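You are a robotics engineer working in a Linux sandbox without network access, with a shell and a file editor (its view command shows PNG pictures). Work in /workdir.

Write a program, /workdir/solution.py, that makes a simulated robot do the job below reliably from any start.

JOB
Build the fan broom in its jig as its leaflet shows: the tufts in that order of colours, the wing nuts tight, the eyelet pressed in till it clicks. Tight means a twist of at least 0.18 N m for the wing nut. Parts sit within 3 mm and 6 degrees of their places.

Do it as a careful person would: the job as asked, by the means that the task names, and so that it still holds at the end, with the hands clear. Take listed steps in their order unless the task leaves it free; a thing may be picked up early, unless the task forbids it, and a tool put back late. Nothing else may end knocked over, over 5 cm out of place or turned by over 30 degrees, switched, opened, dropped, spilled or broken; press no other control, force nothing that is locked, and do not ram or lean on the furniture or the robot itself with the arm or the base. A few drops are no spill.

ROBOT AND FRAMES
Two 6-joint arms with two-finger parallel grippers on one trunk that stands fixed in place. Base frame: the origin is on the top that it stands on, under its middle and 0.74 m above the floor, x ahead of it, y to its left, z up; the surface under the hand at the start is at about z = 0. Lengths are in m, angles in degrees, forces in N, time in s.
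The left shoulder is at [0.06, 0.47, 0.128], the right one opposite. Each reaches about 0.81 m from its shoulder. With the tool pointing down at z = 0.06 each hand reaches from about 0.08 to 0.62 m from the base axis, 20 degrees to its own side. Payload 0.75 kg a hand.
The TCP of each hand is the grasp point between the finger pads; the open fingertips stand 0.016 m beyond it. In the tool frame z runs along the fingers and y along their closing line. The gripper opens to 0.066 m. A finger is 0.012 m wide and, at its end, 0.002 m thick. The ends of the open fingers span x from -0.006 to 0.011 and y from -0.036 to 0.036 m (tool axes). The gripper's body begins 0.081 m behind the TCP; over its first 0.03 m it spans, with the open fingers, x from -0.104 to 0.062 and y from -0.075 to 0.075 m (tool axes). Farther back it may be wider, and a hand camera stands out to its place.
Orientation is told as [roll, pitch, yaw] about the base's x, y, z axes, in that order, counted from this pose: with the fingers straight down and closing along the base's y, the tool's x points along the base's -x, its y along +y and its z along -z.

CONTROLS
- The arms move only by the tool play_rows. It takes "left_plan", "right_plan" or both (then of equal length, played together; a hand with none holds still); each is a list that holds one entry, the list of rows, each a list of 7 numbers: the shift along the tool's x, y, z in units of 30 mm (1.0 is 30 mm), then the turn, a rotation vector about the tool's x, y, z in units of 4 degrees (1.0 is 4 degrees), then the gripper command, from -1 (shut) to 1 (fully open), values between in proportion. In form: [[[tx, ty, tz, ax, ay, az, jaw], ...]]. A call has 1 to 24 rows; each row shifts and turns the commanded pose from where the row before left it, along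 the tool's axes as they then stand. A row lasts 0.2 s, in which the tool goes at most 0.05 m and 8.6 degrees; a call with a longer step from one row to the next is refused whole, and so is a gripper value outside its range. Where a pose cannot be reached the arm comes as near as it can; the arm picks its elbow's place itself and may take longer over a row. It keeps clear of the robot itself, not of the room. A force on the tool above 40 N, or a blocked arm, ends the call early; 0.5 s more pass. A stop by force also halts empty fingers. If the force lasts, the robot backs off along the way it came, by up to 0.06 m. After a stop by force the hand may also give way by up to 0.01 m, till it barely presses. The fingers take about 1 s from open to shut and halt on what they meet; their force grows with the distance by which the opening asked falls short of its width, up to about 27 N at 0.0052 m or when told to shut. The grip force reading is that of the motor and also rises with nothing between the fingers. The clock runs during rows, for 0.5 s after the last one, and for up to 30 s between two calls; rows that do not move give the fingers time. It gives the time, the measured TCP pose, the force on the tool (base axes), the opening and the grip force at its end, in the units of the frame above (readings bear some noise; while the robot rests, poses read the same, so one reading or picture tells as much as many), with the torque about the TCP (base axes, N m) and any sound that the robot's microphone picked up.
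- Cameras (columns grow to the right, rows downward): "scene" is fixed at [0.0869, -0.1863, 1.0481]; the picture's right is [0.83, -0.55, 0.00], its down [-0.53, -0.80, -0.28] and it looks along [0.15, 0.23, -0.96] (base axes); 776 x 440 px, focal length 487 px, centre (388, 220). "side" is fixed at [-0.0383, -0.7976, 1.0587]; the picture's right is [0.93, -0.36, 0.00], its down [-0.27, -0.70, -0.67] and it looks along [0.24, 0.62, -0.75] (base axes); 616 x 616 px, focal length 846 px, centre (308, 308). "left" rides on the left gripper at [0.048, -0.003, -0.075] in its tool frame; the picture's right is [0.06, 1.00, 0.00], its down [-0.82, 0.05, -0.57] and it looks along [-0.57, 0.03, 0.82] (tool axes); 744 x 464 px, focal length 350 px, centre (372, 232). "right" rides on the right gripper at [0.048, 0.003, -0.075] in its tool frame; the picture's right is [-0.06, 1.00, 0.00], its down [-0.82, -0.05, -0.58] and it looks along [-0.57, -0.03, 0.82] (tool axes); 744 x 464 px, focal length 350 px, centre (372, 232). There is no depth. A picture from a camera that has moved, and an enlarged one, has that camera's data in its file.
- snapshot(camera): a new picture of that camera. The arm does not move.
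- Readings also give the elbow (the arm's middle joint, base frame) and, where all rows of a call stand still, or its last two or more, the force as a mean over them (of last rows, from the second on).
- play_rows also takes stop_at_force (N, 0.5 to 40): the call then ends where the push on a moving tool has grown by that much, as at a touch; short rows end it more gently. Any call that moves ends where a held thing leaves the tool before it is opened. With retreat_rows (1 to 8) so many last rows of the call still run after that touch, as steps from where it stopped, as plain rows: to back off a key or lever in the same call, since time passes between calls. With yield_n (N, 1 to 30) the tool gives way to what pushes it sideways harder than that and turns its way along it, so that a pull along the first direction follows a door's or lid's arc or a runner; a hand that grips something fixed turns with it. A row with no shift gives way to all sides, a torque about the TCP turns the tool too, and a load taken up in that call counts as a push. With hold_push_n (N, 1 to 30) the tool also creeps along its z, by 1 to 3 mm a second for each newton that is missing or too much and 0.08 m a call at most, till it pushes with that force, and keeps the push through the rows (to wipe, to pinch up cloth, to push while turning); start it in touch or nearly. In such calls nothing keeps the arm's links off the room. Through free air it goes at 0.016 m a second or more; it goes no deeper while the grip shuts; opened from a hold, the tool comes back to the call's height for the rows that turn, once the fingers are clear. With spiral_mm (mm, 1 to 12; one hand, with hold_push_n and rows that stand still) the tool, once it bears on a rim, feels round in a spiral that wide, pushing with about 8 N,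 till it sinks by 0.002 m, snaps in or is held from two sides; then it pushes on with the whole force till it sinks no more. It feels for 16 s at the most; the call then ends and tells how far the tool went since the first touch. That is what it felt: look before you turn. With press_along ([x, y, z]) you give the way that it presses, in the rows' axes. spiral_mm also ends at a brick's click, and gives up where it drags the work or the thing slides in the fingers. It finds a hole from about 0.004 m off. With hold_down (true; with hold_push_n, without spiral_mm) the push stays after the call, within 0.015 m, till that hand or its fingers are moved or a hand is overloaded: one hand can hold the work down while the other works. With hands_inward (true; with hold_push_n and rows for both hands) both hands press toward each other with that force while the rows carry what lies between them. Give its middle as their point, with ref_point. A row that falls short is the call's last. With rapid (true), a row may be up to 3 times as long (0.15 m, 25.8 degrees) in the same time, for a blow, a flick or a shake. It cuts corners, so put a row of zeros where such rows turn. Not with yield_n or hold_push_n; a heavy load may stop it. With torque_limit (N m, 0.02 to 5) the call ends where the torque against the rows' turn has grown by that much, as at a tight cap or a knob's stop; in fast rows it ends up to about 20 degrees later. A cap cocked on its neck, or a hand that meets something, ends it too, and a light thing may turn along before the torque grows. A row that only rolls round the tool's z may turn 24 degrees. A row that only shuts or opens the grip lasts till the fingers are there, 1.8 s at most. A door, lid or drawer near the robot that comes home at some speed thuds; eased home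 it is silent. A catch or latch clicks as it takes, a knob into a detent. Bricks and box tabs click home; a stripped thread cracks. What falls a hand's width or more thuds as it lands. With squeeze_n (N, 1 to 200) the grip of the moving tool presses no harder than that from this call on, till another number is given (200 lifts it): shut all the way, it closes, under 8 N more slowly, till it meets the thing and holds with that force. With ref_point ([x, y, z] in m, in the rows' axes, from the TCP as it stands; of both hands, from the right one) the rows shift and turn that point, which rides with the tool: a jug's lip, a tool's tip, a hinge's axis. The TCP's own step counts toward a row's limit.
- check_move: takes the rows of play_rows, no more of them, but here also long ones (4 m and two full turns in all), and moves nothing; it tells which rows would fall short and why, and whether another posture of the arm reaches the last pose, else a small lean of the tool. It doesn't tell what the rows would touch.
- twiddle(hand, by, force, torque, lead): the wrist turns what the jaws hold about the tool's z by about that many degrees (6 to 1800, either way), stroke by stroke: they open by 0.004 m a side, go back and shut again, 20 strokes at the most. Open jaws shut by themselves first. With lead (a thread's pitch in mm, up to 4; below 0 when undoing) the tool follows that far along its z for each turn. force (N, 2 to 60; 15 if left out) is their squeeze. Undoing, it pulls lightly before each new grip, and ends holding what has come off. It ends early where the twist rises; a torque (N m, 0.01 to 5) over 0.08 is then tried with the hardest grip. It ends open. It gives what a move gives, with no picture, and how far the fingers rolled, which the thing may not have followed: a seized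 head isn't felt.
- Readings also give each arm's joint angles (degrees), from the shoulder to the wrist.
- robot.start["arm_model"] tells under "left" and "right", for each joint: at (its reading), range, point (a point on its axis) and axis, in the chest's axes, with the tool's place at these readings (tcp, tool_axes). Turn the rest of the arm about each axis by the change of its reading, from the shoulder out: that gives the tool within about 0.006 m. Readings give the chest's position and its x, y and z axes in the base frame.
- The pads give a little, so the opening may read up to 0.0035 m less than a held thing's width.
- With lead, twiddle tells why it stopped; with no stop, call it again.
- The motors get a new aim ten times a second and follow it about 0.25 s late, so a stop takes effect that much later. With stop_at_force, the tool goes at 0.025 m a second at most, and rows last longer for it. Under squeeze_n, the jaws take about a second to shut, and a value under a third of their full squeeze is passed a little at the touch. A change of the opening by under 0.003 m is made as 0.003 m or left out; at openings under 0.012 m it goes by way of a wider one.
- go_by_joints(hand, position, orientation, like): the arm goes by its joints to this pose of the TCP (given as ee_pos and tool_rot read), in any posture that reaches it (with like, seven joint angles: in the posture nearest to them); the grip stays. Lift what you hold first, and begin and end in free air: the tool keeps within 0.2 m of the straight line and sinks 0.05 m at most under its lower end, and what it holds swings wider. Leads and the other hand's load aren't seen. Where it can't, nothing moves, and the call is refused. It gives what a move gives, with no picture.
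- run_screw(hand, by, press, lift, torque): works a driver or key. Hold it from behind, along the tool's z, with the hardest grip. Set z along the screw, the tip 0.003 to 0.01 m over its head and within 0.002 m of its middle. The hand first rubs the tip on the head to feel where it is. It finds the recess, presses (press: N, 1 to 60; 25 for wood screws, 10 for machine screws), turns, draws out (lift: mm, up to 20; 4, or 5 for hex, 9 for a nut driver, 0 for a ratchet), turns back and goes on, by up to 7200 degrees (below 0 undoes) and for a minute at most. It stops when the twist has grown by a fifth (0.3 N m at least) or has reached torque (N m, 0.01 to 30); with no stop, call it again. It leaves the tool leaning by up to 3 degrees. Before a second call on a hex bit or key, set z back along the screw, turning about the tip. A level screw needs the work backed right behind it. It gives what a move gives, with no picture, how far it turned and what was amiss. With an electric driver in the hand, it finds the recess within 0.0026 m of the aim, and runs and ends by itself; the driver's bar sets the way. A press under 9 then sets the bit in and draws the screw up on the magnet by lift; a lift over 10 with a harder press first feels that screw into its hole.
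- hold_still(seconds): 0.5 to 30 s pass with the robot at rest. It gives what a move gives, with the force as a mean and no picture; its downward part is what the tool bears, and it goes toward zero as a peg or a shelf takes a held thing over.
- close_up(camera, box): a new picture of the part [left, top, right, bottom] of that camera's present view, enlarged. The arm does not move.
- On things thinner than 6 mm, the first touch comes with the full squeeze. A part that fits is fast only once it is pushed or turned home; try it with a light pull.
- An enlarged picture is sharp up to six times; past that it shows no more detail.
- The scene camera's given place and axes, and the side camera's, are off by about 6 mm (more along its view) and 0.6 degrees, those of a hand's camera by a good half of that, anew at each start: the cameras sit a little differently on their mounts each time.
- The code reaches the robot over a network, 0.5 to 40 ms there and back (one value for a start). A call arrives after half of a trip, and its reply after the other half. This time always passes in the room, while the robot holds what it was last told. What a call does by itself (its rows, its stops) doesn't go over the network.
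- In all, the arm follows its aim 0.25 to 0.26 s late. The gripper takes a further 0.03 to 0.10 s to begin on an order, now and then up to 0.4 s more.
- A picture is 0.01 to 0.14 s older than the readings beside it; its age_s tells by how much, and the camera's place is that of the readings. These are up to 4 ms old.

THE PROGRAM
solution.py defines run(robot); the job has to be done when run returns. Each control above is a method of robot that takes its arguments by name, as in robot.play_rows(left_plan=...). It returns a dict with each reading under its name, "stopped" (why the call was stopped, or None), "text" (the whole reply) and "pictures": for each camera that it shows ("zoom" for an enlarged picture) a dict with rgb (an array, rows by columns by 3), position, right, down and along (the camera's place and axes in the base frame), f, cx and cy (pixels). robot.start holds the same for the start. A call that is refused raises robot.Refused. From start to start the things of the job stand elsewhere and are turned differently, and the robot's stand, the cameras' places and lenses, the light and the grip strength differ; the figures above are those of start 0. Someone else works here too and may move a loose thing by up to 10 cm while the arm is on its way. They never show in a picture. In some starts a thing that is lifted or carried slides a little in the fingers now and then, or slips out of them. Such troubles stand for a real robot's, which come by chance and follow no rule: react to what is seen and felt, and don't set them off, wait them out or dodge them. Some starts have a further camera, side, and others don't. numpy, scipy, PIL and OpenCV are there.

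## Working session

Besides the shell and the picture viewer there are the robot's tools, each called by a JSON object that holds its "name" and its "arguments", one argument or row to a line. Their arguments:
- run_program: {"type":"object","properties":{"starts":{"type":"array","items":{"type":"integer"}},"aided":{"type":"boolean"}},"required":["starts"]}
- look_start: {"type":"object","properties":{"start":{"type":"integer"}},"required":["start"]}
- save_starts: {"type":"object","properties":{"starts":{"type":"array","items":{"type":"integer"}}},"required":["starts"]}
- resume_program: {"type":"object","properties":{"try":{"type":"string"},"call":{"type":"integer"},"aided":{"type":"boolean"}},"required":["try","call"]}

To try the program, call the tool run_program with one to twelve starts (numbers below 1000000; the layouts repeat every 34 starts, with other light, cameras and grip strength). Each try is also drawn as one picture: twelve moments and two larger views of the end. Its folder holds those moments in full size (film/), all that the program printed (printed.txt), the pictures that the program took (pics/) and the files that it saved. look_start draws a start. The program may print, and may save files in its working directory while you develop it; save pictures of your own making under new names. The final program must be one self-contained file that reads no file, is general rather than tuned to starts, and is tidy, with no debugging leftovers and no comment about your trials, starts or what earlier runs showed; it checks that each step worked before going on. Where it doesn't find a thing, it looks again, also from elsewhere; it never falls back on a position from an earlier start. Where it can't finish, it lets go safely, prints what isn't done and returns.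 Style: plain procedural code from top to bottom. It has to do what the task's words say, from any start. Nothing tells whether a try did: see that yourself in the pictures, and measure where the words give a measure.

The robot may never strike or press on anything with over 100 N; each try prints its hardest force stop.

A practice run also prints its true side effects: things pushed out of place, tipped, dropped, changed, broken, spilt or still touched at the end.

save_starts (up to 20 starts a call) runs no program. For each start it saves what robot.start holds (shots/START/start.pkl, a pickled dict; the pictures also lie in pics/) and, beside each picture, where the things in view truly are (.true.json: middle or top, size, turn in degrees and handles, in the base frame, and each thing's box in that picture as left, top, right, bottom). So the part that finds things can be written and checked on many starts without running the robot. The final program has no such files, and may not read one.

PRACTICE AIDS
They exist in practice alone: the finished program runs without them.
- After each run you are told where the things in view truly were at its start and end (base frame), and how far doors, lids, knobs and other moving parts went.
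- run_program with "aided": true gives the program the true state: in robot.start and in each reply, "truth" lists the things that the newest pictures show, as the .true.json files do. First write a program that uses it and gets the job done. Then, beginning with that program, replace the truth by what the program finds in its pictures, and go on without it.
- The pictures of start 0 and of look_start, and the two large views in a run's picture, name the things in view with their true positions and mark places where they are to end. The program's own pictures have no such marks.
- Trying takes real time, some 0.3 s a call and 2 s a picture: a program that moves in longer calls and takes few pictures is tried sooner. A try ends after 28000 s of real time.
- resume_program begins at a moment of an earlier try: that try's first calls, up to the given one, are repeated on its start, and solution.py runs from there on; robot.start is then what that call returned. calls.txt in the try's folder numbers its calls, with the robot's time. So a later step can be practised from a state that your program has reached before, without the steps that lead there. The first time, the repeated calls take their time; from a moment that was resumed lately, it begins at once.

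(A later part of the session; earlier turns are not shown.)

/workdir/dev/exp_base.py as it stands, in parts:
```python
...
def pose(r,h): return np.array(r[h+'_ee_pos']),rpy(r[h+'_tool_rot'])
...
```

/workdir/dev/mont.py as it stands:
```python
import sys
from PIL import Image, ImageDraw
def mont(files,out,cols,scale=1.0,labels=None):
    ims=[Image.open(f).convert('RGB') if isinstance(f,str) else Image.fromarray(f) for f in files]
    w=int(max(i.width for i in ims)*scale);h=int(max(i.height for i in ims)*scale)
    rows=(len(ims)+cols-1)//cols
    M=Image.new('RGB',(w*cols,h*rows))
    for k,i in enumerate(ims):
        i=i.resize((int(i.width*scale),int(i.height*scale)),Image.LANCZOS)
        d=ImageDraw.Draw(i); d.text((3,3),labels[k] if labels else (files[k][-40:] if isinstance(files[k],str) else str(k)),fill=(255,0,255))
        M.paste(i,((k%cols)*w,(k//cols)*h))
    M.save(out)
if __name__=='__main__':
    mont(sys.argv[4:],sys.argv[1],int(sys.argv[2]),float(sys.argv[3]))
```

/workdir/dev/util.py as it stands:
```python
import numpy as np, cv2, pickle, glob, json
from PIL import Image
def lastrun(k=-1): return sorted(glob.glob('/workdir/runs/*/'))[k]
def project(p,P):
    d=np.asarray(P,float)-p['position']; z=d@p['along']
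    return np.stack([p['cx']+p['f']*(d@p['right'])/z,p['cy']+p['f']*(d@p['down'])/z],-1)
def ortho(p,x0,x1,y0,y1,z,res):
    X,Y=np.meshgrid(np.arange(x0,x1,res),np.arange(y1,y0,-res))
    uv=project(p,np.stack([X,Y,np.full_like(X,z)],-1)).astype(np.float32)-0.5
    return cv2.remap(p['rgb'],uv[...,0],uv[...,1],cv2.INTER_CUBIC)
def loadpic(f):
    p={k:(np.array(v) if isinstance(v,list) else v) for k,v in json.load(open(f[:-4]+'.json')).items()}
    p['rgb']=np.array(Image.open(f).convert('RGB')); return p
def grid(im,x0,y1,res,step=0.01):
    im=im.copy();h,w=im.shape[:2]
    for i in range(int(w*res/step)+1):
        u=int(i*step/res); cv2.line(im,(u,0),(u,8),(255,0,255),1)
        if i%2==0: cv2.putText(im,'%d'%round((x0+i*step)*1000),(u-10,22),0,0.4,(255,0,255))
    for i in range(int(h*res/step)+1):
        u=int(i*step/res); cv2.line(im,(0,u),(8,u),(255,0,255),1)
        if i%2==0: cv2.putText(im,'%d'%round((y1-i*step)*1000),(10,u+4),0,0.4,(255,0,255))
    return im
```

{"name": "run_program", "arguments": {
  "starts": [2]
}}

```text
start 2: the program ran to its end; ended at 257 s after 257 calls; force stops 0; side effects: none; picture: runs/010_start2/film.png
truly, at the start (base frame, m): green bound tuft middle [0.165, -0.012, 0.007], turned 71.0 degrees; red bound tuft middle [0.493, 0.324, 0.007], turned -90.0 degrees; yellow bound tuft middle [0.097, 0.236, 0.007], turned 90.0 degrees; blue bound tuft middle [0.433, 0.265, 0.007], turned -90.0 degrees; yellow bound tuft middle [0.625, 0.323, 0.007], turned 162.0 degrees; red bound tuft middle [0.246, 0.441, 0.007], turned -149.0 degrees; green bound tuft middle [0.302, 0.213, 0.007], turned -22.0 degrees; clamp bar middle [0.273, -0.304, 0.005], turned -78.0 degrees; washer middle [0.51, -0.155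, 0.013], turned -90.0 degrees; washer middle [0.51, -0.21, 0.013], turned -90.0 degrees; washer middle [0.51, -0.265, 0.013], turned -90.0 degrees; wing nut middle [0.125, -0.24, 0.007], turned 68.0 degrees; wing nut middle [0.547, -0.071, 0.007], turned 90.0 degrees; wing nut middle [0.127, -0.144, 0.007], turned -175.0 degrees; hanging eyelet middle [0.435, -0.304, 0.011], turned 136.0 degrees; broom stock middle [0.385, -0.075, 0.033], turned -90.0 degrees
truly, at the end (base frame, m): green bound tuft middle [0.165, -0.012, 0.007], turned 71.0 degrees; red bound tuft middle [0.493, 0.324, 0.007], turned -90.0 degrees; yellow bound tuft middle [0.097, 0.236, 0.007], turned 90.0 degrees; blue bound tuft middle [0.433, 0.265, 0.007], turned -90.0 degrees; yellow bound tuft middle [0.625, 0.323, 0.007], turned 162.0 degrees; red bound tuft middle [0.246, 0.441, 0.007], turned -149.0 degrees; green bound tuft middle [0.302, 0.213, 0.007], turned -22.0 degrees; clamp bar middle [0.273, -0.304, 0.005], turned -78.0 degrees; washer middle [0.51, -0.155, 0.013], turned -90.0 degrees; washer middle [0.51, -0.21, 0.013], turned -90.0 degrees; washer middle [0.51, -0.265, 0.013], turned -90.0 degrees; wing nut middle [0.125, -0.24, 0.007], turned 68.0 degrees; wing nut middle [0.547, -0.071, 0.007], turned 90.0 degrees; wing nut middle [0.127, -0.144, 0.007], turned -175.0 degrees; hanging eyelet middle [0.435, -0.304, 0.011], turned 136.0 degrees; broom stock middle [0.385, -0.075, 0.033], turned -90.0 degrees
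A [0.84 0.71 0.56 0.9  0.68 1.09 0.57 0.93 0.74 0.64 0.56 0.49] -0.5
A [0.69 0.73 0.73 0.7  0.7  0.68 0.68 0.6  0.59 0.59 0.59 0.58] 0.1
A [0.78 0.03 0.93 0.78 0.58 0.48 0.45 1.6  0.72 0.99 0.72 0.72] 1.7
A [0.75 0.84 0.73 1.2  0.63 0.54 0.54 0.49 0.4  0.14 0.08 0.18] -0.2
A [0.18 0.2  0.31 0.3  0.22 0.22 0.29 0.15 0.99 0.71 0.33 0.3 ] -0.8
A [1.24 0.95 0.95 0.81 0.81 0.75 0.75 0.69 0.69 0.65 0.56 0.53] -1.3
A [0.25 0.47 0.46 0.38 0.16 0.55 0.59 0.59 0.04 0.33 0.19 0.22] 0.3
A [1.31 1.24 0.63 1.   0.61 0.88 0.88 0.88 0.8  0.93 0.79 0.72] -0.8
A [1.45 1.04 1.33 0.27 0.76 0.72 0.75 0.67 0.72 0.37 0.61 0.77] 0.1
A [2.37 1.79 1.88 0.89 0.94 0.87 0.48 0.66 0.66 0.76 0.44 0.64] 0.2
B [3.31 1.9  0.92 1.33 0.96 0.51 0.75 0.92 0.75 0.48 0.76 0.2 ] 0.2
B [1.18 1.57 1.16 1.14 1.34 1.15 1.08 1.53 0.46 0.27 0.14 0.09] 0.1
B [1.39 0.82 0.84 0.92 0.55 0.46 0.36 0.92 0.92 0.85 0.92 1.12] -1.6
B [2.51 0.75 0.58 0.36 0.36 0.22 0.06 0.37 0.39 0.87 0.79 0.67] 0.4
B [0.4  0.43 0.07 0.6  0.4  0.5  0.4  0.17 0.18 0.91 0.24 0.17] 0.2
B [0.23 1.03 0.23 0.74 1.26 1.48 0.42 0.38 0.49 1.84 1.87 1.1 ] -0.2
B [0.88 0.26 0.72 0.65 0.72 0.86 0.79 0.62 0.8  0.7  0.99 0.8 ] 0.7
B [2.27 1.86 1.83 1.86 1.84 1.92 1.74 1.67 1.88 1.66 1.59 1.44] 0.8
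B [0.4  0.36 0.29 0.24 0.34 0.58 0.22 0.99 0.18 0.28 0.43 0.58] 0.4
B [0.29 0.21 0.18 0.49 0.52 0.52 0.52 0.49 0.52 0.52 0.61 0.29] -0.1
dither1 [ -2.09  -1.85 -13.5    0.05   1.1    0.71   0.06  -0.14   0.04] [0.44 0.48 1.97 0.06 0.2  0.24 0.06 0.17 0.07]
dither2 [ -2.2   -2.63 -14.03   0.01   0.96   1.07   0.06  -0.34  -0.  ] [0.75 0.74 0.89 0.12 0.13 0.29 0.08 0.22 0.12]
```

```bash
cd /workdir
python3 - <<'E'
import sys; sys.path.insert(0,'/workdir/dev')
from util import *
from mont import mont
np.set_printoptions(precision=3,suppress=True,linewidth=200)
acc={}
for s in range(34):
    S=pickle.load(open(f'shots/{s}/start.pkl','rb'))
    P=S['pictures']
    print(s,P['left']['f'],P['right']['f'],P['left']['rgb'].shape[:2],'scene',P['scene']['position'],int(P['scene']['f']),'| side',P['side']['position'],int(P['side']['f']), S['left_ee_pos'],S['right_ee_pos']) if s%3==0 else 0
L=pickle.load(open('/workdir/runs/006_start0/log.pkl','rb'))
ims=[]
for i in (36,37,38,39):
    im=L[i]['pic']['rgb'][130:330,200:560].astype(float); im=(255*(im/255)**.55).astype(np.uint8)
    ims.append(cv2.resize(im,None,fx=2.1,fy=2.1,interpolation=cv2.INTER_CUBIC))
mont(ims,'viz/a.png',2)
E
```

```text
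0 350.0 350.0 (464, 744) scene [ 0.087 -0.186  1.048] 487 | side [-0.038 -0.798  1.059] 846 [0.3246, 0.264, 0.2516] [0.3421, -0.0877, 0.2241]
3 350.0 350.0 (464, 744) scene [-0.024 -0.122  1.193] 604 | side [-0.225 -1.137  0.922] 813 [0.3543, 0.2203, 0.226] [0.3387, -0.0966, 0.2248]
6 350.0 350.0 (464, 744) scene [-0.022 -0.114  1.187] 604 | side [-0.243 -1.44   1.186] 846 [0.3422, 0.319, 0.2582] [0.3484, -0.0584, 0.224]
9 350.0 350.0 (464, 744) scene [ 0.123 -0.055  1.105] 578 | side [ 0.669 -0.738  0.741] 633 [0.3466, 0.2329, 0.2259] [0.3416, -0.0866, 0.2239]
12 350.0 350.0 (464, 744) scene [ 0.472 -0.023  1.563] 604 | side [-0.285 -0.759  1.178] 697 [0.3377, 0.2459, 0.2259] [0.3452, -0.0747, 0.2243]
15 350.0 350.0 (464, 744) scene [0.364 0.09  1.133] 604 | side [-0.017 -0.633  0.764] 659 [0.3118, 0.1649, 0.2259] [0.3462, -0.069, 0.224]
18 350.0 350.0 (464, 744) scene [0.18  0.069 1.167] 491 | side [-0.243 -0.575  1.241] 807 [0.3618, 0.305, 0.2737] [0.3518, -0.0336, 0.224]
21 350.0 350.0 (464, 744) scene [ 0.072 -0.174  1.144] 604 | side [-0.383 -0.982  0.918] 809 [0.3101, 0.169, 0.2486] [0.3216, -0.1447, 0.2254]
24 350.0 350.0 (464, 744) scene [ 0.262 -0.852  0.534] 497 | side [-0.278 -0.901  1.468] 846 [0.3181, 0.3174, 0.3065] [0.2878, -0.0187, 0.2239]
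27 350.0 350.0 (464, 744) scene [ 0.067 -0.176  1.141] 529 | side [-0.203 -0.914  1.065] 748 [0.29, 0.2028, 0.2918] [0.3369, -0.1043, 0.2247]
30 350.0 350.0 (464, 744) scene [-0.004 -0.002  1.11 ] 567 | side [ 0.547 -0.903  0.692] 586 [0.3416, 0.2401, 0.2261] [0.2856, -0.0443, 0.268]
33 350.0 350.0 (464, 744) scene [0.326 0.272 1.488] 552 | side [-0.509 -1.731  1.327] 846 [0.3052, 0.1779, 0.2899] [0.2858, -0.0432, 0.2542]
```

View /workdir/viz/a.png

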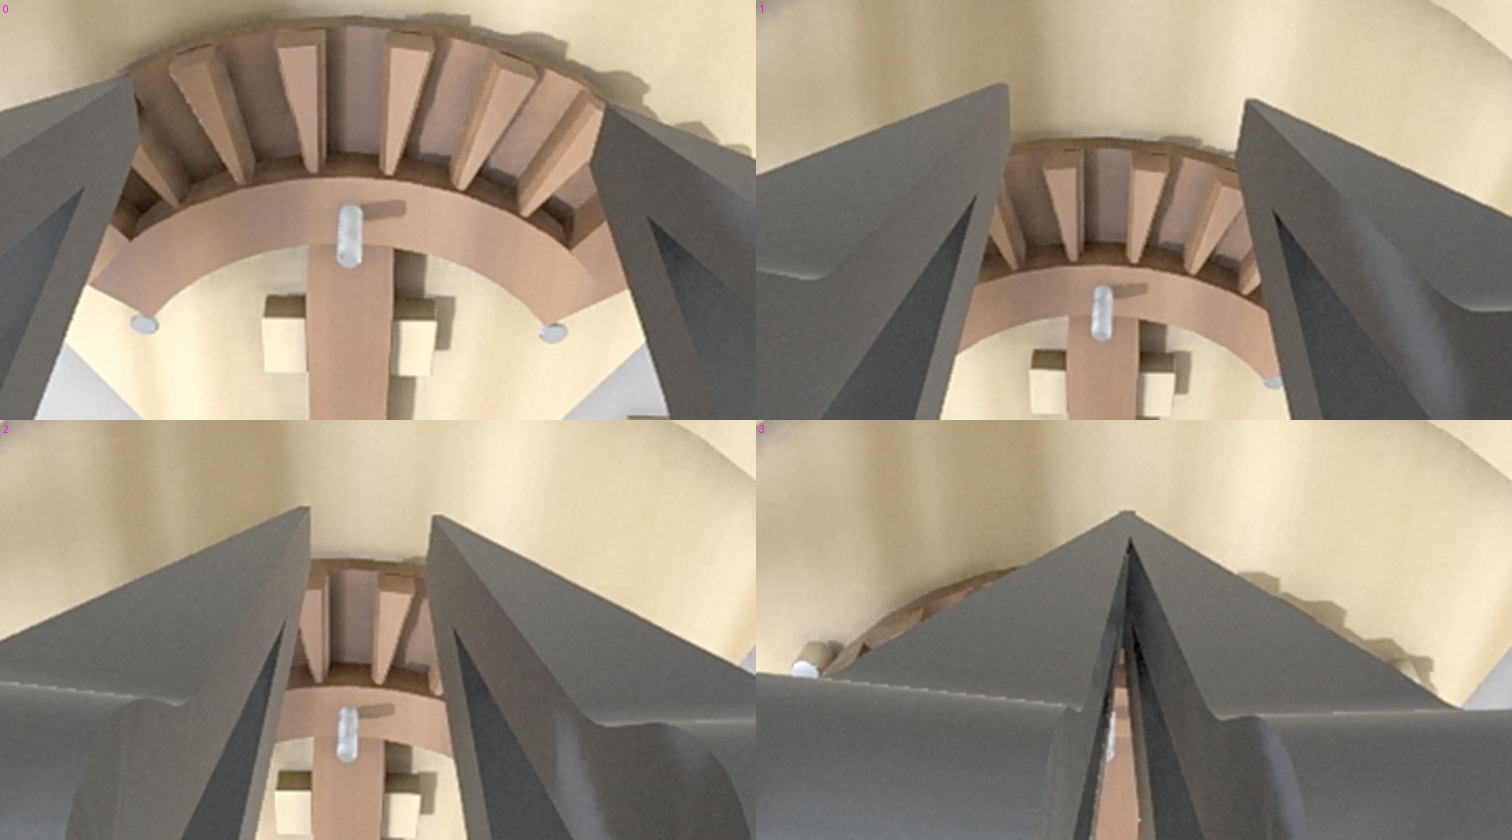

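```bash
cd /workdir; ls -la . dev runs; cat dev/kin.py dev/exp_base.py
```

```text
.:
total 44
drwxr-xr-x  8 agent agent 4096 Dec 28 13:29 .
drwxr-xr-x 22 root  root  4096 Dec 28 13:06 ..
drwxr-xr-x  2 agent agent 4096 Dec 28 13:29 dev
drwxr-xr-x  2 agent agent 4096 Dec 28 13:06 pics
drwxr-xr-x 10 agent agent 4096 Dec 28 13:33 runs
drwxr-xr-x 36 agent agent 4096 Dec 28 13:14 shots
-rw-r--r--  1 agent agent 5087 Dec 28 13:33 solution.py
drwxr-xr-x  3 agent agent 4096 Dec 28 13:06 start0
drwxr-xr-x  2 agent agent 4096 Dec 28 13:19 viz

dev:
total 56
drwxr-xr-x 2 agent agent 4096 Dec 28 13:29 .
drwxr-xr-x 8 agent agent 4096 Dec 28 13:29 ..
-rw-r--r-- 1 agent agent 2392 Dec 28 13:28 ba.py
-rw-r--r-- 1 agent agent 1792 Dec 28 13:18 exp_base.py
-rw-r--r-- 1 agent agent  939 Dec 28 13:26 fit1.py
-rw-r--r-- 1 agent agent  706 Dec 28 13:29 fit2.py
-rw-r--r-- 1 agent agent 1596 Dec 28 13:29 fit3.py
-rw-r--r-- 1 agent agent 1447 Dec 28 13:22 kin.py
-rw-r--r-- 1 agent agent  504 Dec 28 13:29 m.pkl
-rw-r--r-- 1 agent agent  750 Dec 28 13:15 mont.py
-rw-r--r-- 1 agent agent 7547 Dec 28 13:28 track0.py
-rw-r--r-- 1 agent agent  741 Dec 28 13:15 truth.py
-rw-r--r-- 1 agent agent 1194 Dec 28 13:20 util.py

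runs:
total 40
drwxr-xr-x 10 agent agent 4096 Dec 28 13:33 .
drwxr-xr-x  8 agent agent 4096 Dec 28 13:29 ..
drwxr-xr-x  3 agent agent 4096 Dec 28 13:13 002_start1
drwxr-xr-x  4 agent agent 4096 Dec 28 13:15 004_start0
drwxr-xr-x  4 agent agent 4096 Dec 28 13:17 005_start0
drwxr-xr-x  4 agent agent 4096 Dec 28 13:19 006_start0
drwxr-xr-x  4 agent agent 4096 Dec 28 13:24 007_start2
drwxr-xr-x  4 agent agent 4096 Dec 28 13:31 008_start2
drwxr-xr-x  4 agent agent 4096 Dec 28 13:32 009_start2
drwxr-xr-x  4 agent agent 4096 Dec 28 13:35 010_start2
import numpy as np
from scipy.spatial.transform import Rotation as Rot
R0=np.diag([-1.,1,-1])
SIGN={'right':1,'left':-1}
def Rz(a): c,s=np.cos(np.radians(a)),np.sin(np.radians(a)); return np.array([[c,-s,0],[s,c,0],[0,0,1]])
def Ry(a): c,s=np.cos(np.radians(a)),np.sin(np.radians(a)); return np.array([[c,0,s],[0,1,0],[-s,0,c]])
def Rx(a): c,s=np.cos(np.radians(a)),np.sin(np.radians(a)); return np.array([[1,0,0],[0,c,-s],[0,s,c]])
def shoulder(h): return np.array([0.06,-0.47*SIGN[h],0.128])
def fk(h,q):
    s=SIGN[h]; A=Rz(s*q[0]); B=A@Ry(q[1]+q[2])
    R=B@Rz(s*q[3])@Ry(q[4])@Rz(s*q[5])
    return shoulder(h)+A@Ry(q[1])@[0.06,0,0.3]+B[:,2]*0.3+R[:,2]*0.1997,R
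def ik(h,p,R):
    s=SIGN[h]; w=p-R[:,2]*0.1997-shoulder(h); d=np.linalg.norm(w); L=np.hypot(.06,.3)
    if d>L+0.3: return None
    az=np.degrees(np.arctan2(w[1],w[0])); up=np.degrees(np.arctan2(np.hypot(w[0],w[1]),w[2]))
    q2=up-np.degrees(np.arccos((L*L+d*d-.09)/(2*L*d)))-np.degrees(np.arctan2(.06,.3))
    fore=up+np.degrees(np.arccos((.09+d*d-L*L)/(.6*d)))
    M=(Rz(az)@Ry(fore)).T@R
    return np.array([s*az,q2,fore-q2,s*np.degrees(np.arctan2(M[1,2],M[0,2])),np.degrees(np.arccos(np.clip(M[2,2],-1,1))),s*np.degrees(np.arctan2(M[2,1],-M[2,0]))])
def jac(h,q):
    p,R=fk(h,q); J=np.zeros((6,6))
    for j in range(6):
        q2=np.array(q,float); q2[j]+=1e-4; p2,R2=fk(h,q2)
        J[:,j]=np.r_[p2-p,Rot.from_matrix(R2@R.T).as_rotvec()]/np.radians(1e-4)
    return J
import numpy as np, pickle, time
from scipy.spatial.transform import Rotation as Rot
R0=np.diag([-1.,1,-1])
def rpy(r): return Rot.from_euler('xyz',r,degrees=True).as_matrix()@R0
def pose(r,h): return np.array(r[h+'_ee_pos']),rpy(r[h+'_tool_rot'])
def proj(p,P):
    d=np.array(P)-p['position']; z=d@p['along']
    return p['cx']+p['f']*(d@p['right'])/z,p['cy']+p['f']*(d@p['down'])/z
def rows_to(p0,R0_,p1,R1,jaw,step=0.03,astep=6):
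    rv=Rot.from_matrix(R0_.T@R1).as_rotvec()
    n=int(max(1,np.ceil(np.linalg.norm(p1-p0)/step),np.ceil(np.degrees(np.linalg.norm(rv))/astep)))
    out=[];R=R0_
    for i in range(n):
        d=R.T@(p1-p0)/n/0.03
        out.append([*map(float,d),*map(float,np.degrees(rv)/n/4),float(jaw)])
        R=R@Rot.from_rotvec(rv/n).as_matrix()
    return out
def show(tag,r,h):
    print(tag,'t',r['t'],'p',r[h+'_ee_pos'],'rot',r[h+'_tool_rot'],'F',r[h+'_contact_force'],'T',r[h+'_ft_torque'],'w',r[h+'_gripper_width'],r[h+'_finger_force'],r['stopped'])
CMD={}
LOG=[]
def go(robot,h,p,R,jaw=1,**kw):
    if h not in CMD: CMD[h]=pose(robot.start,h)
    rows=rows_to(*CMD[h],np.array(p,float),R,jaw)
    rows+= [[0,0,0,0,0,0,float(jaw)]]
    while rows:
        r=robot.play_rows(**{h+'_plan':[rows[:24]]},**kw); rows=rows[24:]
    CMD[h]=(np.array(p,float),R)
    return r
def snap(robot,h,r,tag,box=None,cam=None):
    s=robot.snapshot(camera=cam or h) if box is None else robot.close_up(camera=cam or h,box=box)
    pic=list(s['pictures'].values())[0]
    LOG.append(dict(tag=tag,h=h,pic=pic,read={k:v for k,v in r.items() if k not in('pictures','text')},cmd=CMD.get(h),truth=s.get('truth')))
    return pic
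def save(): pickle.dump(LOG,open('log.pkl','wb'))
def ori(yaw=0,pitch=0,roll=0): return Rot.from_euler('ZYX',[yaw,pitch,roll],degrees=True).as_matrix()@R0
```

```bash
cd /workdir; cat dev/track0.py; cat dev/util.py dev/truth.py dev/mont.py; cat dev/ba.py
```

```text
import numpy as np, cv2
from scipy.spatial.transform import Rotation as Rot
from util import *
GREY,WOOD,BROWN,RED,STEEL,DARK=range(6)
CHROMA={GREY:(0,0),WOOD:(.17,.36),BROWN:(.38,.25),RED:(.85,.06),STEEL:(0,-.03),DARK:(0,0)}
def polar(r,a): return (r*np.sin(np.radians(a)),r*np.cos(np.radians(a)))
def ring(c,r,n=16): return [(c[0]+polar(r,a)[0],c[1]+polar(r,a)[1]) for a in np.arange(n)*360/n]
def box(x0,x1,y0,y1): return [(x0,y0),(x1,y0),(x1,y1),(x0,y1)]
def sector(r0,r1,a0,a1,n):
    A=np.linspace(a0,a1,n+1)
    return [[polar(r0,a),polar(r1,a),polar(r1,b),polar(r0,b)] for a,b in zip(A,A[1:])]
def jig_solids(m):
    S=[]
    half=[(m['p1x'],m['p1y']),(m['p2x'],m['p2y']),(m['p3x'],m['p3y']),(m['p4x'],m['p4y'])]
    S.append((half+[(-x,y) for x,y in half[::-1]],0,12,WOOD))
    for q in sector(m['rin'],m['rslot'],-m['half'],m['half'],12): S.append((q,12,m['top'],BROWN))
    for q in sector(m['rslot']-1,m['rfl'],-m['half'],m['half'],12): S.append((q,12,m['floor'],BROWN))
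    def wall(a,side,r):
        t=np.sqrt(r*r-(m['slot']/2)**2); u=np.array(polar(1,a)); v=np.array(polar(1,a+90))
        return tuple(u*t+v*side*m['slot']/2)
    for k in range(-3,3):
        a,b=k*m['pitch'],(k+1)*m['pitch']
        S.append(([wall(a,1,m['rslot']-1),wall(a,1,m['rdiv']),wall(b,-1,m['rdiv']),wall(b,-1,m['rslot']-1)],12,m['dz'],BROWN))
    for s in (-1,1):
        a=s*3*m['pitch']
        S.append(([wall(a,s,m['rslot']-1),wall(a,s,m['rout']),polar(m['rmid'],s*m['amid']),polar(m['rcor'],s*m['half']),polar(m['rslot']-1,s*m['half'])],12,m['top'],BROWN))
        for y in (m['b1'],m['b2']): S.append((box(s*m['bx0'],s*m['bx1'],y-12.5,y+12.5),12,m['bz'],WOOD))
        S.append((ring((s*m['scx'],m['scy']),m['scr']),12,13,STEEL))
        S.append((ring((s*m['pinx'],m['piny']),m['pinr']),12,m['pinz'],STEEL))
        S.append((ring(polar(m['sr'],s*m['sa']),m['srad']),m['top'],m['sz'],STEEL))
    S.append((ring((0,m['cr']),m['srad']),m['top'],m['sz'],STEEL))
    S.append((box(-m['hw'],m['hw'],-70,76),12,m['hz'],BROWN))
    S.append((box(-m['ew'],m['ew'],-100,m['ey']),12,m['hz'],BROWN))
    S.append((box(-15,15,-110,-100.5),12,m['bz'],WOOD))
    for q in sector(m['ra0'],m['ra1'],-m['raa'],m['raa'],10): S.append((q,12,m['raz'],WOOD))
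    return S
M0=dict(rdiv=129.5,dz=32.5,rcor=130,p1x=36,p1y=-110,p2x=126,p2y=60,p3x=163,p3y=170,p4x=65,p4y=245,rin=74,rslot=96,rout=130,rfl=130,half=54,top=33,floor=20,slot=16.5,pitch=11,rmid=130,amid=45,b1=22,b2=-48,bx0=13.5,bx1=27,bz=22,scx=70,scy=20,scr=4.5,pinx=103,piny=88,pinr=4.5,pinz=24,sr=114,sa=47,srad=3,sz=55,cr=85,hw=13,hz=30,ew=15,ey=-70,ra0=200,ra1=215,raa=43,raz=26)
import os
if os.path.exists('/tmp/m.pkl'): M0.update(pickle.load(open('/tmp/m.pkl','rb')))
def build(S,counts=None,step=3.0):
    K=max(len(s[0]) for s in S)+2
    planes=np.zeros((len(S),K,4)); planes[...,3]=1
    P=[];T=[];own=[];cn=[];it=iter(counts or [])
    for i,(poly,z0,z1,lab) in enumerate(S):
        v=np.array(poly,float); w=np.roll(v,-1,0); e=w-v
        n=np.c_[e[:,1],-e[:,0]]/np.linalg.norm(e,axis=1)[:,None]
        n*=np.sign(np.sum(n*(v-v.mean(0))))
        planes[i,:len(v),:2]=n; planes[i,:len(v),3]=(n*v).sum(1)/1000
        planes[i,-2]=[0,0,1,z1/1000]; planes[i,-1]=[0,0,-1,-z0/1000]
        for a,b in zip(v,w):
            for A,B in (([*a,z1],[*b,z1]),([*a,z0],[*b,z0]),([*a,z0],[*a,z1])):
                A=np.array(A);B=np.array(B);l=np.linalg.norm(B-A)
                k=next(it) if counts else max(1,int(round(l/step))); cn.append(k)
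                for t in (np.arange(k)+.5)/k: P.append(A+(B-A)*t);T.append((B-A)/l);own.append(i)
    return dict(planes=planes,lab=np.array([s[3] for s in S]),P=np.array(P)/1000,T=np.array(T),own=np.array(own),counts=cn)
def cast(mod,o,D):
    pl=mod['planes'].astype(np.float32)
    num=(pl[...,3]-pl[...,:3]@o).astype(np.float32)
    den=(D.astype(np.float32)@pl[...,:3].reshape(-1,3).T).reshape(len(D),*pl.shape[:2])
    with np.errstate(all='ignore'): t=num/den
    tin=np.where(den<0,t,-np.inf).max(2); tout=np.where(den>0,t,np.inf).min(2)
    tin=np.where((tin<tout)&(tin>0),tin,np.inf); k=tin.argmin(1); d=tin.min(1)
    return np.where(np.isfinite(d),mod['lab'][k],GREY),d
def camR(p): return np.array([p['right'],p['down'],p['along']]).T
def pj(p,R,t,P):
    c=(P-t)@R; return p['f']*c[:,:2]/c[:,2:]+[p['cx'],p['cy']],c[:,2]
def rays(p,R,uv): return np.c_[(uv-[p['cx'],p['cy']])/p['f'],np.ones(len(uv))]@R.T
def select(mod,p,R,t,mask):
    H,W=mask.shape
    uv,z=pj(p,R,t,mod['P']); d=pj(p,R,t,mod['P']+mod['T']*1e-4)[0]-uv; l=np.linalg.norm(d,axis=1)
    ok=(z>.02)&(uv[:,0]>3)&(uv[:,0]<W-3)&(uv[:,1]>3)&(uv[:,1]<H-3)&(l>0.35e-4*p['f']/np.abs(z))
    i=np.flatnonzero(ok); i=i[mask[uv[i,1].astype(int),uv[i,0].astype(int)]]
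    n=np.c_[d[i,1],-d[i,0]]/l[i,None]
    a,da=cast(mod,t,rays(p,R,uv[i]-n*.05)); b,db=cast(mod,t,rays(p,R,uv[i]+n*.05))
    k=(a!=b)&(np.abs(np.minimum(da,db)-z[i])<.0012); i,n,a,b=i[k],n[k],a[k],b[k]
    k=(cast(mod,t,rays(p,R,uv[i]-n*2.5))[0]==a)&(cast(mod,t,rays(p,R,uv[i]+n*2.5))[0]==b)
    return i[k],n[k],a[k],b[k]
CH=np.array([CHROMA[k] for k in range(6)])
def prep(p):
    if 'log' not in p:
        g=p['rgb'].astype(np.float32); p['lin']=g
    return p
def measure(p,uv,n,a,b,L):
    s=np.arange(-L-4,L+4.1,.5); tg=np.c_[-n[:,1],n[:,0]]
    prof=0
    for o in (-1.5,-.5,.5,1.5):
        q=(uv[:,None]+n[:,None]*s[None,:,None]+tg[:,None]*o-.5).astype(np.float32)
        prof=prof+cv2.remap(p['lin'],q[...,0],q[...,1],cv2.INTER_LINEAR,borderMode=cv2.BORDER_REPLICATE)/4
    lg=np.log(prof+12); ch=np.stack([lg[...,0]-lg[...,1],lg[...,1]-lg[...,2]],-1)
    w=CH[b]-CH[a]; nw=np.linalg.norm(w,axis=1); c=(ch*(w/np.maximum(nw,1e-6)[:,None]**2)[:,None]).sum(-1)
    cs=np.cumsum(c,1); m=len(s); j=np.arange(8,m-8)
    step=((cs[:,j+6]-cs[:,j+1])-(cs[:,j-2]-cs[:,j-7]))/5
    sc=np.minimum(step,1.0)*np.exp(-.5*(s[j]/(L*.9))**2)
    k=sc.argmax(1); r=np.arange(len(k)); good=(step[r,k]>.3)&(nw>.1); k=j[k]
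    g=np.linalg.norm(prof[:,2:]-prof[:,:-2],axis=2); g=np.pad(g,((0,0),(1,1)))
    win=k[:,None]+np.arange(-3,4); k2=k+g[r[:,None],win].argmax(1)-3
    gg=g[r[:,None],k2[:,None]+np.arange(-2,3)]**2
    off=s[k2]+.5*(gg@np.arange(-2,3))/np.maximum(gg.sum(1),1e-6)
    return off,good
def upd(R,t,x,c):
    Q=Rot.from_rotvec(x[:3]).as_matrix(); return Q@R,Q@(t-c)+c+x[3:]
def fit(mod,p,R,t,mask,Ls=(25,14,7,4,3)):
    prep(p)
    for L in Ls:
        i,n,a,b=select(mod,p,R,t,mask); P=mod['P'][i]; uv=pj(p,R,t,P)[0]
        off,good=measure(p,uv,n,a,b,L); i,P,n=i[good],P[good],n[good]; tgt=uv[good]+n*off[good,None]
        for it in range(6):
            f=lambda x:((pj(p,*upd(R,t,x,t),P)[0]-tgt)*n).sum(1)
            r=f(np.zeros(6)); J=np.array([(f(e*1e-6)-r)/1e-6 for e in np.eye(6)]).T
            sg=max(.4,L/2*.6**it); w=1/(1+(r/sg)**2)
            H=J.T@(J*w[:,None]); x=-np.linalg.solve(H+np.diag([1e3]*3+[1e4]*3),J.T@(w*r)); R,t=upd(R,t,x,t)
    return R,t,dict(i=i,n=n,tgt=tgt,r=r,cov=np.linalg.inv(H+1e-3*np.eye(6)),frac=good.mean())
def fingermask(p):
    v=cv2.GaussianBlur(p['rgb'],(5,5),0).astype(int)
    dark=((v.max(2)<85)&(v.max(2)-v.min(2)<16)&(v[...,0]-v[...,2]<7)).astype(np.uint8)
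    dark=cv2.morphologyEx(dark,cv2.MORPH_OPEN,np.ones((7,7),np.uint8))
    return cv2.dilate(dark,np.ones((11,11),np.uint8))==0
def draw(p,R,t,mod,info,s=2):
    im=cv2.resize(p['rgb'],None,fx=s,fy=s,interpolation=cv2.INTER_CUBIC)
    uv=pj(p,R,t,mod['P'][info['i']])[0]
    for (u,v),r in zip(uv,info['r']): cv2.circle(im,(int(u*s),int(v*s)),1,(0,255,0) if abs(r)<.7 else (255,0,255),-1)
    return im
import numpy as np, cv2, pickle, glob, json
from PIL import Image
def lastrun(k=-1): return sorted(glob.glob('/workdir/runs/*/'))[k]
def project(p,P):
    d=np.asarray(P,float)-p['position']; z=d@p['along']
    return np.stack([p['cx']+p['f']*(d@p['right'])/z,p['cy']+p['f']*(d@p['down'])/z],-1)
def ortho(p,x0,x1,y0,y1,z,res):
    X,Y=np.meshgrid(np.arange(x0,x1,res),np.arange(y1,y0,-res))
    uv=project(p,np.stack([X,Y,np.full_like(X,z)],-1)).astype(np.float32)-0.5
    return cv2.remap(p['rgb'],uv[...,0],uv[...,1],cv2.INTER_CUBIC)
def loadpic(f):
    p={k:(np.array(v) if isinstance(v,list) else v) for k,v in json.load(open(f[:-4]+'.json')).items()}
    p['rgb']=np.array(Image.open(f).convert('RGB')); return p
def grid(im,x0,y1,res,step=0.01):
    im=im.copy();h,w=im.shape[:2]
    for i in range(int(w*res/step)+1):
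        u=int(i*step/res); cv2.line(im,(u,0),(u,8),(255,0,255),1)
        if i%2==0: cv2.putText(im,'%d'%round((x0+i*step)*1000),(u-10,22),0,0.4,(255,0,255))
    for i in range(int(h*res/step)+1):
        u=int(i*step/res); cv2.line(im,(0,u),(8,u),(255,0,255),1)
        if i%2==0: cv2.putText(im,'%d'%round((y1-i*step)*1000),(10,u+4),0,0.4,(255,0,255))
    return im
import json,glob,pickle
def truth(s):
    out=[]
    for f in glob.glob(f'/workdir/shots/{s}/pics/*.true.json'):
        for t in json.load(open(f))['things']:
            if not any(o['name']==t['name'] and o['centre']==t['centre'] for o in out): out.append(t)
    return out
if __name__=='__main__':
  for s in range(34):
    T=truth(s)
    print('---',s, 'side' in pickle.load(open(f'/workdir/shots/{s}/start.pkl','rb'))['pictures'])
    by={}
    for t in T: by.setdefault(t['name'],[]).append(t)
    line=''
    for n in sorted(by):
        line+=n.replace(' bound tuft','')[:8]+':'+' '.join('(%d,%d,%d%s)'%(t['centre'][0]*1000,t['centre'][1]*1000,t['yaw'],'' if t['tilt']==0 else ' t%d'%t['tilt']) for t in by[n])+'; '
    print(line)
import sys
from PIL import Image, ImageDraw
def mont(files,out,cols,scale=1.0,labels=None):
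    ims=[Image.open(f).convert('RGB') if isinstance(f,str) else Image.fromarray(f) for f in files]
    w=int(max(i.width for i in ims)*scale);h=int(max(i.height for i in ims)*scale)
    rows=(len(ims)+cols-1)//cols
    M=Image.new('RGB',(w*cols,h*rows))
    for k,i in enumerate(ims):
        i=i.resize((int(i.width*scale),int(i.height*scale)),Image.LANCZOS)
        d=ImageDraw.Draw(i); d.text((3,3),labels[k] if labels else (files[k][-40:] if isinstance(files[k],str) else str(k)),fill=(255,0,255))
        M.paste(i,((k%cols)*w,(k//cols)*h))
    M.save(out)
if __name__=='__main__':
    mont(sys.argv[4:],sys.argv[1],int(sys.argv[2]),float(sys.argv[3]))
import sys; sys.path.insert(0,'/workdir/dev')
from track0 import *
from mont import mont
np.set_printoptions(precision=2,suppress=True,linewidth=200)
V=[l for l in pickle.load(open('/tmp/V.pkl','rb')) if l['tag']=='v']
L=pickle.load(open('/workdir/runs/006_start0/log.pkl','rb'))
m=dict(M0); mod=build(jig_solids(m))
for i in [0,2,3,4,5,6,7,8,9,35,36,29]:
    l=L[i];p=l['pic']; l['mask']=fingermask(p); u,_,vt=np.linalg.svd(camR(p))
    l['R'],l['t'],info=fit(mod,p,u@vt,p['position']-[.335,-.04,0],l['mask'],(40,30,20,12,7,4,3)); print(i,np.median(np.abs(info['r'])),info['frac'])
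    if np.median(np.abs(info['r']))<1.2: V.append(l)
names=[k for k in m if k not in ('amid','ra0','raa')]
for rnd in range(5):
    mod=build(jig_solids(m)); dP=[]
    for k in names:
        m2=dict(m); m2[k]+=.01; dP.append((build(jig_solids(m2),mod['counts'])['P']-mod['P'])/.01)
    Hs=np.eye(len(names))*.3; gs=np.zeros(len(names)); res=[]
    for l in V:
        p=l['pic']; R,t,info=fit(mod,p,l['R'],l['t'],l['mask'],(6,5) if rnd<3 else (3,3)); l['R'],l['t'],l['info']=R,t,info
        P=mod['P'][info['i']]; f=lambda P,x:((pj(p,*upd(R,t,x,t),P)[0]-info['tgt'])*info['n']).sum(1)
        z=np.zeros(6); r=f(P,z); A=np.array([(f(P,e*1e-6)-r)/1e-6 for e in np.eye(6)]).T
        B=np.array([(f(P+d[info['i']]*.01,z)-r)/.01 for d in dP]).T
        w=1/(1+(r/(2 if rnd<2 else .7))**2); Aw=A*w[:,None]; Q=np.linalg.inv(Aw.T@A)
        Bp=B-A@Q@(Aw.T@B); rp=r-A@Q@(Aw.T@r); Hs+=Bp.T@(Bp*w[:,None]); gs+=Bp.T@(w*rp); res+=list(np.abs(r))
    x=-np.linalg.solve(Hs,gs); sd=np.sqrt(np.diag(np.linalg.inv(Hs)))
    for k,d in zip(names,x): m[k]+=d
    print(rnd,np.median(res))
print({k:(round(float(m[k]),2),round(float(s),2)) for k,s in zip(names,sd)})
pickle.dump(m,open('/tmp/m.pkl','wb'))
mod=build(jig_solids(m)); ims=[]
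for l in (V[1],V[-9]):
    R,t,info=fit(mod,l['pic'],l['R'],l['t'],l['mask'],(3,3)); ims.append(draw(l['pic'],R,t,mod,info,2)[:600])
mont(ims,'/workdir/viz/a.png',1)
pickle.dump(V,open('/tmp/V2.pkl','wb'))
def posed(l):
    p=dict(l['pic']); p['position']=l['t']; p['right'],p['down'],p['along']=l['R'].T; return p
a=grid(ortho(posed(V[-2]),-0.07,0.07,0.06,0.14,m['top']/1000,0.0001),-0.07,0.14,0.0001,0.005)
b=grid(ortho(posed(V[-11]),-0.07,0.07,-0.11,-0.06,m['hz']/1000,0.0001),-0.07,-0.06,0.0001,0.005)
Image.fromarray(np.vstack([a[:,:1400],b[:,:1400]])).save('/workdir/viz/a.png')
```

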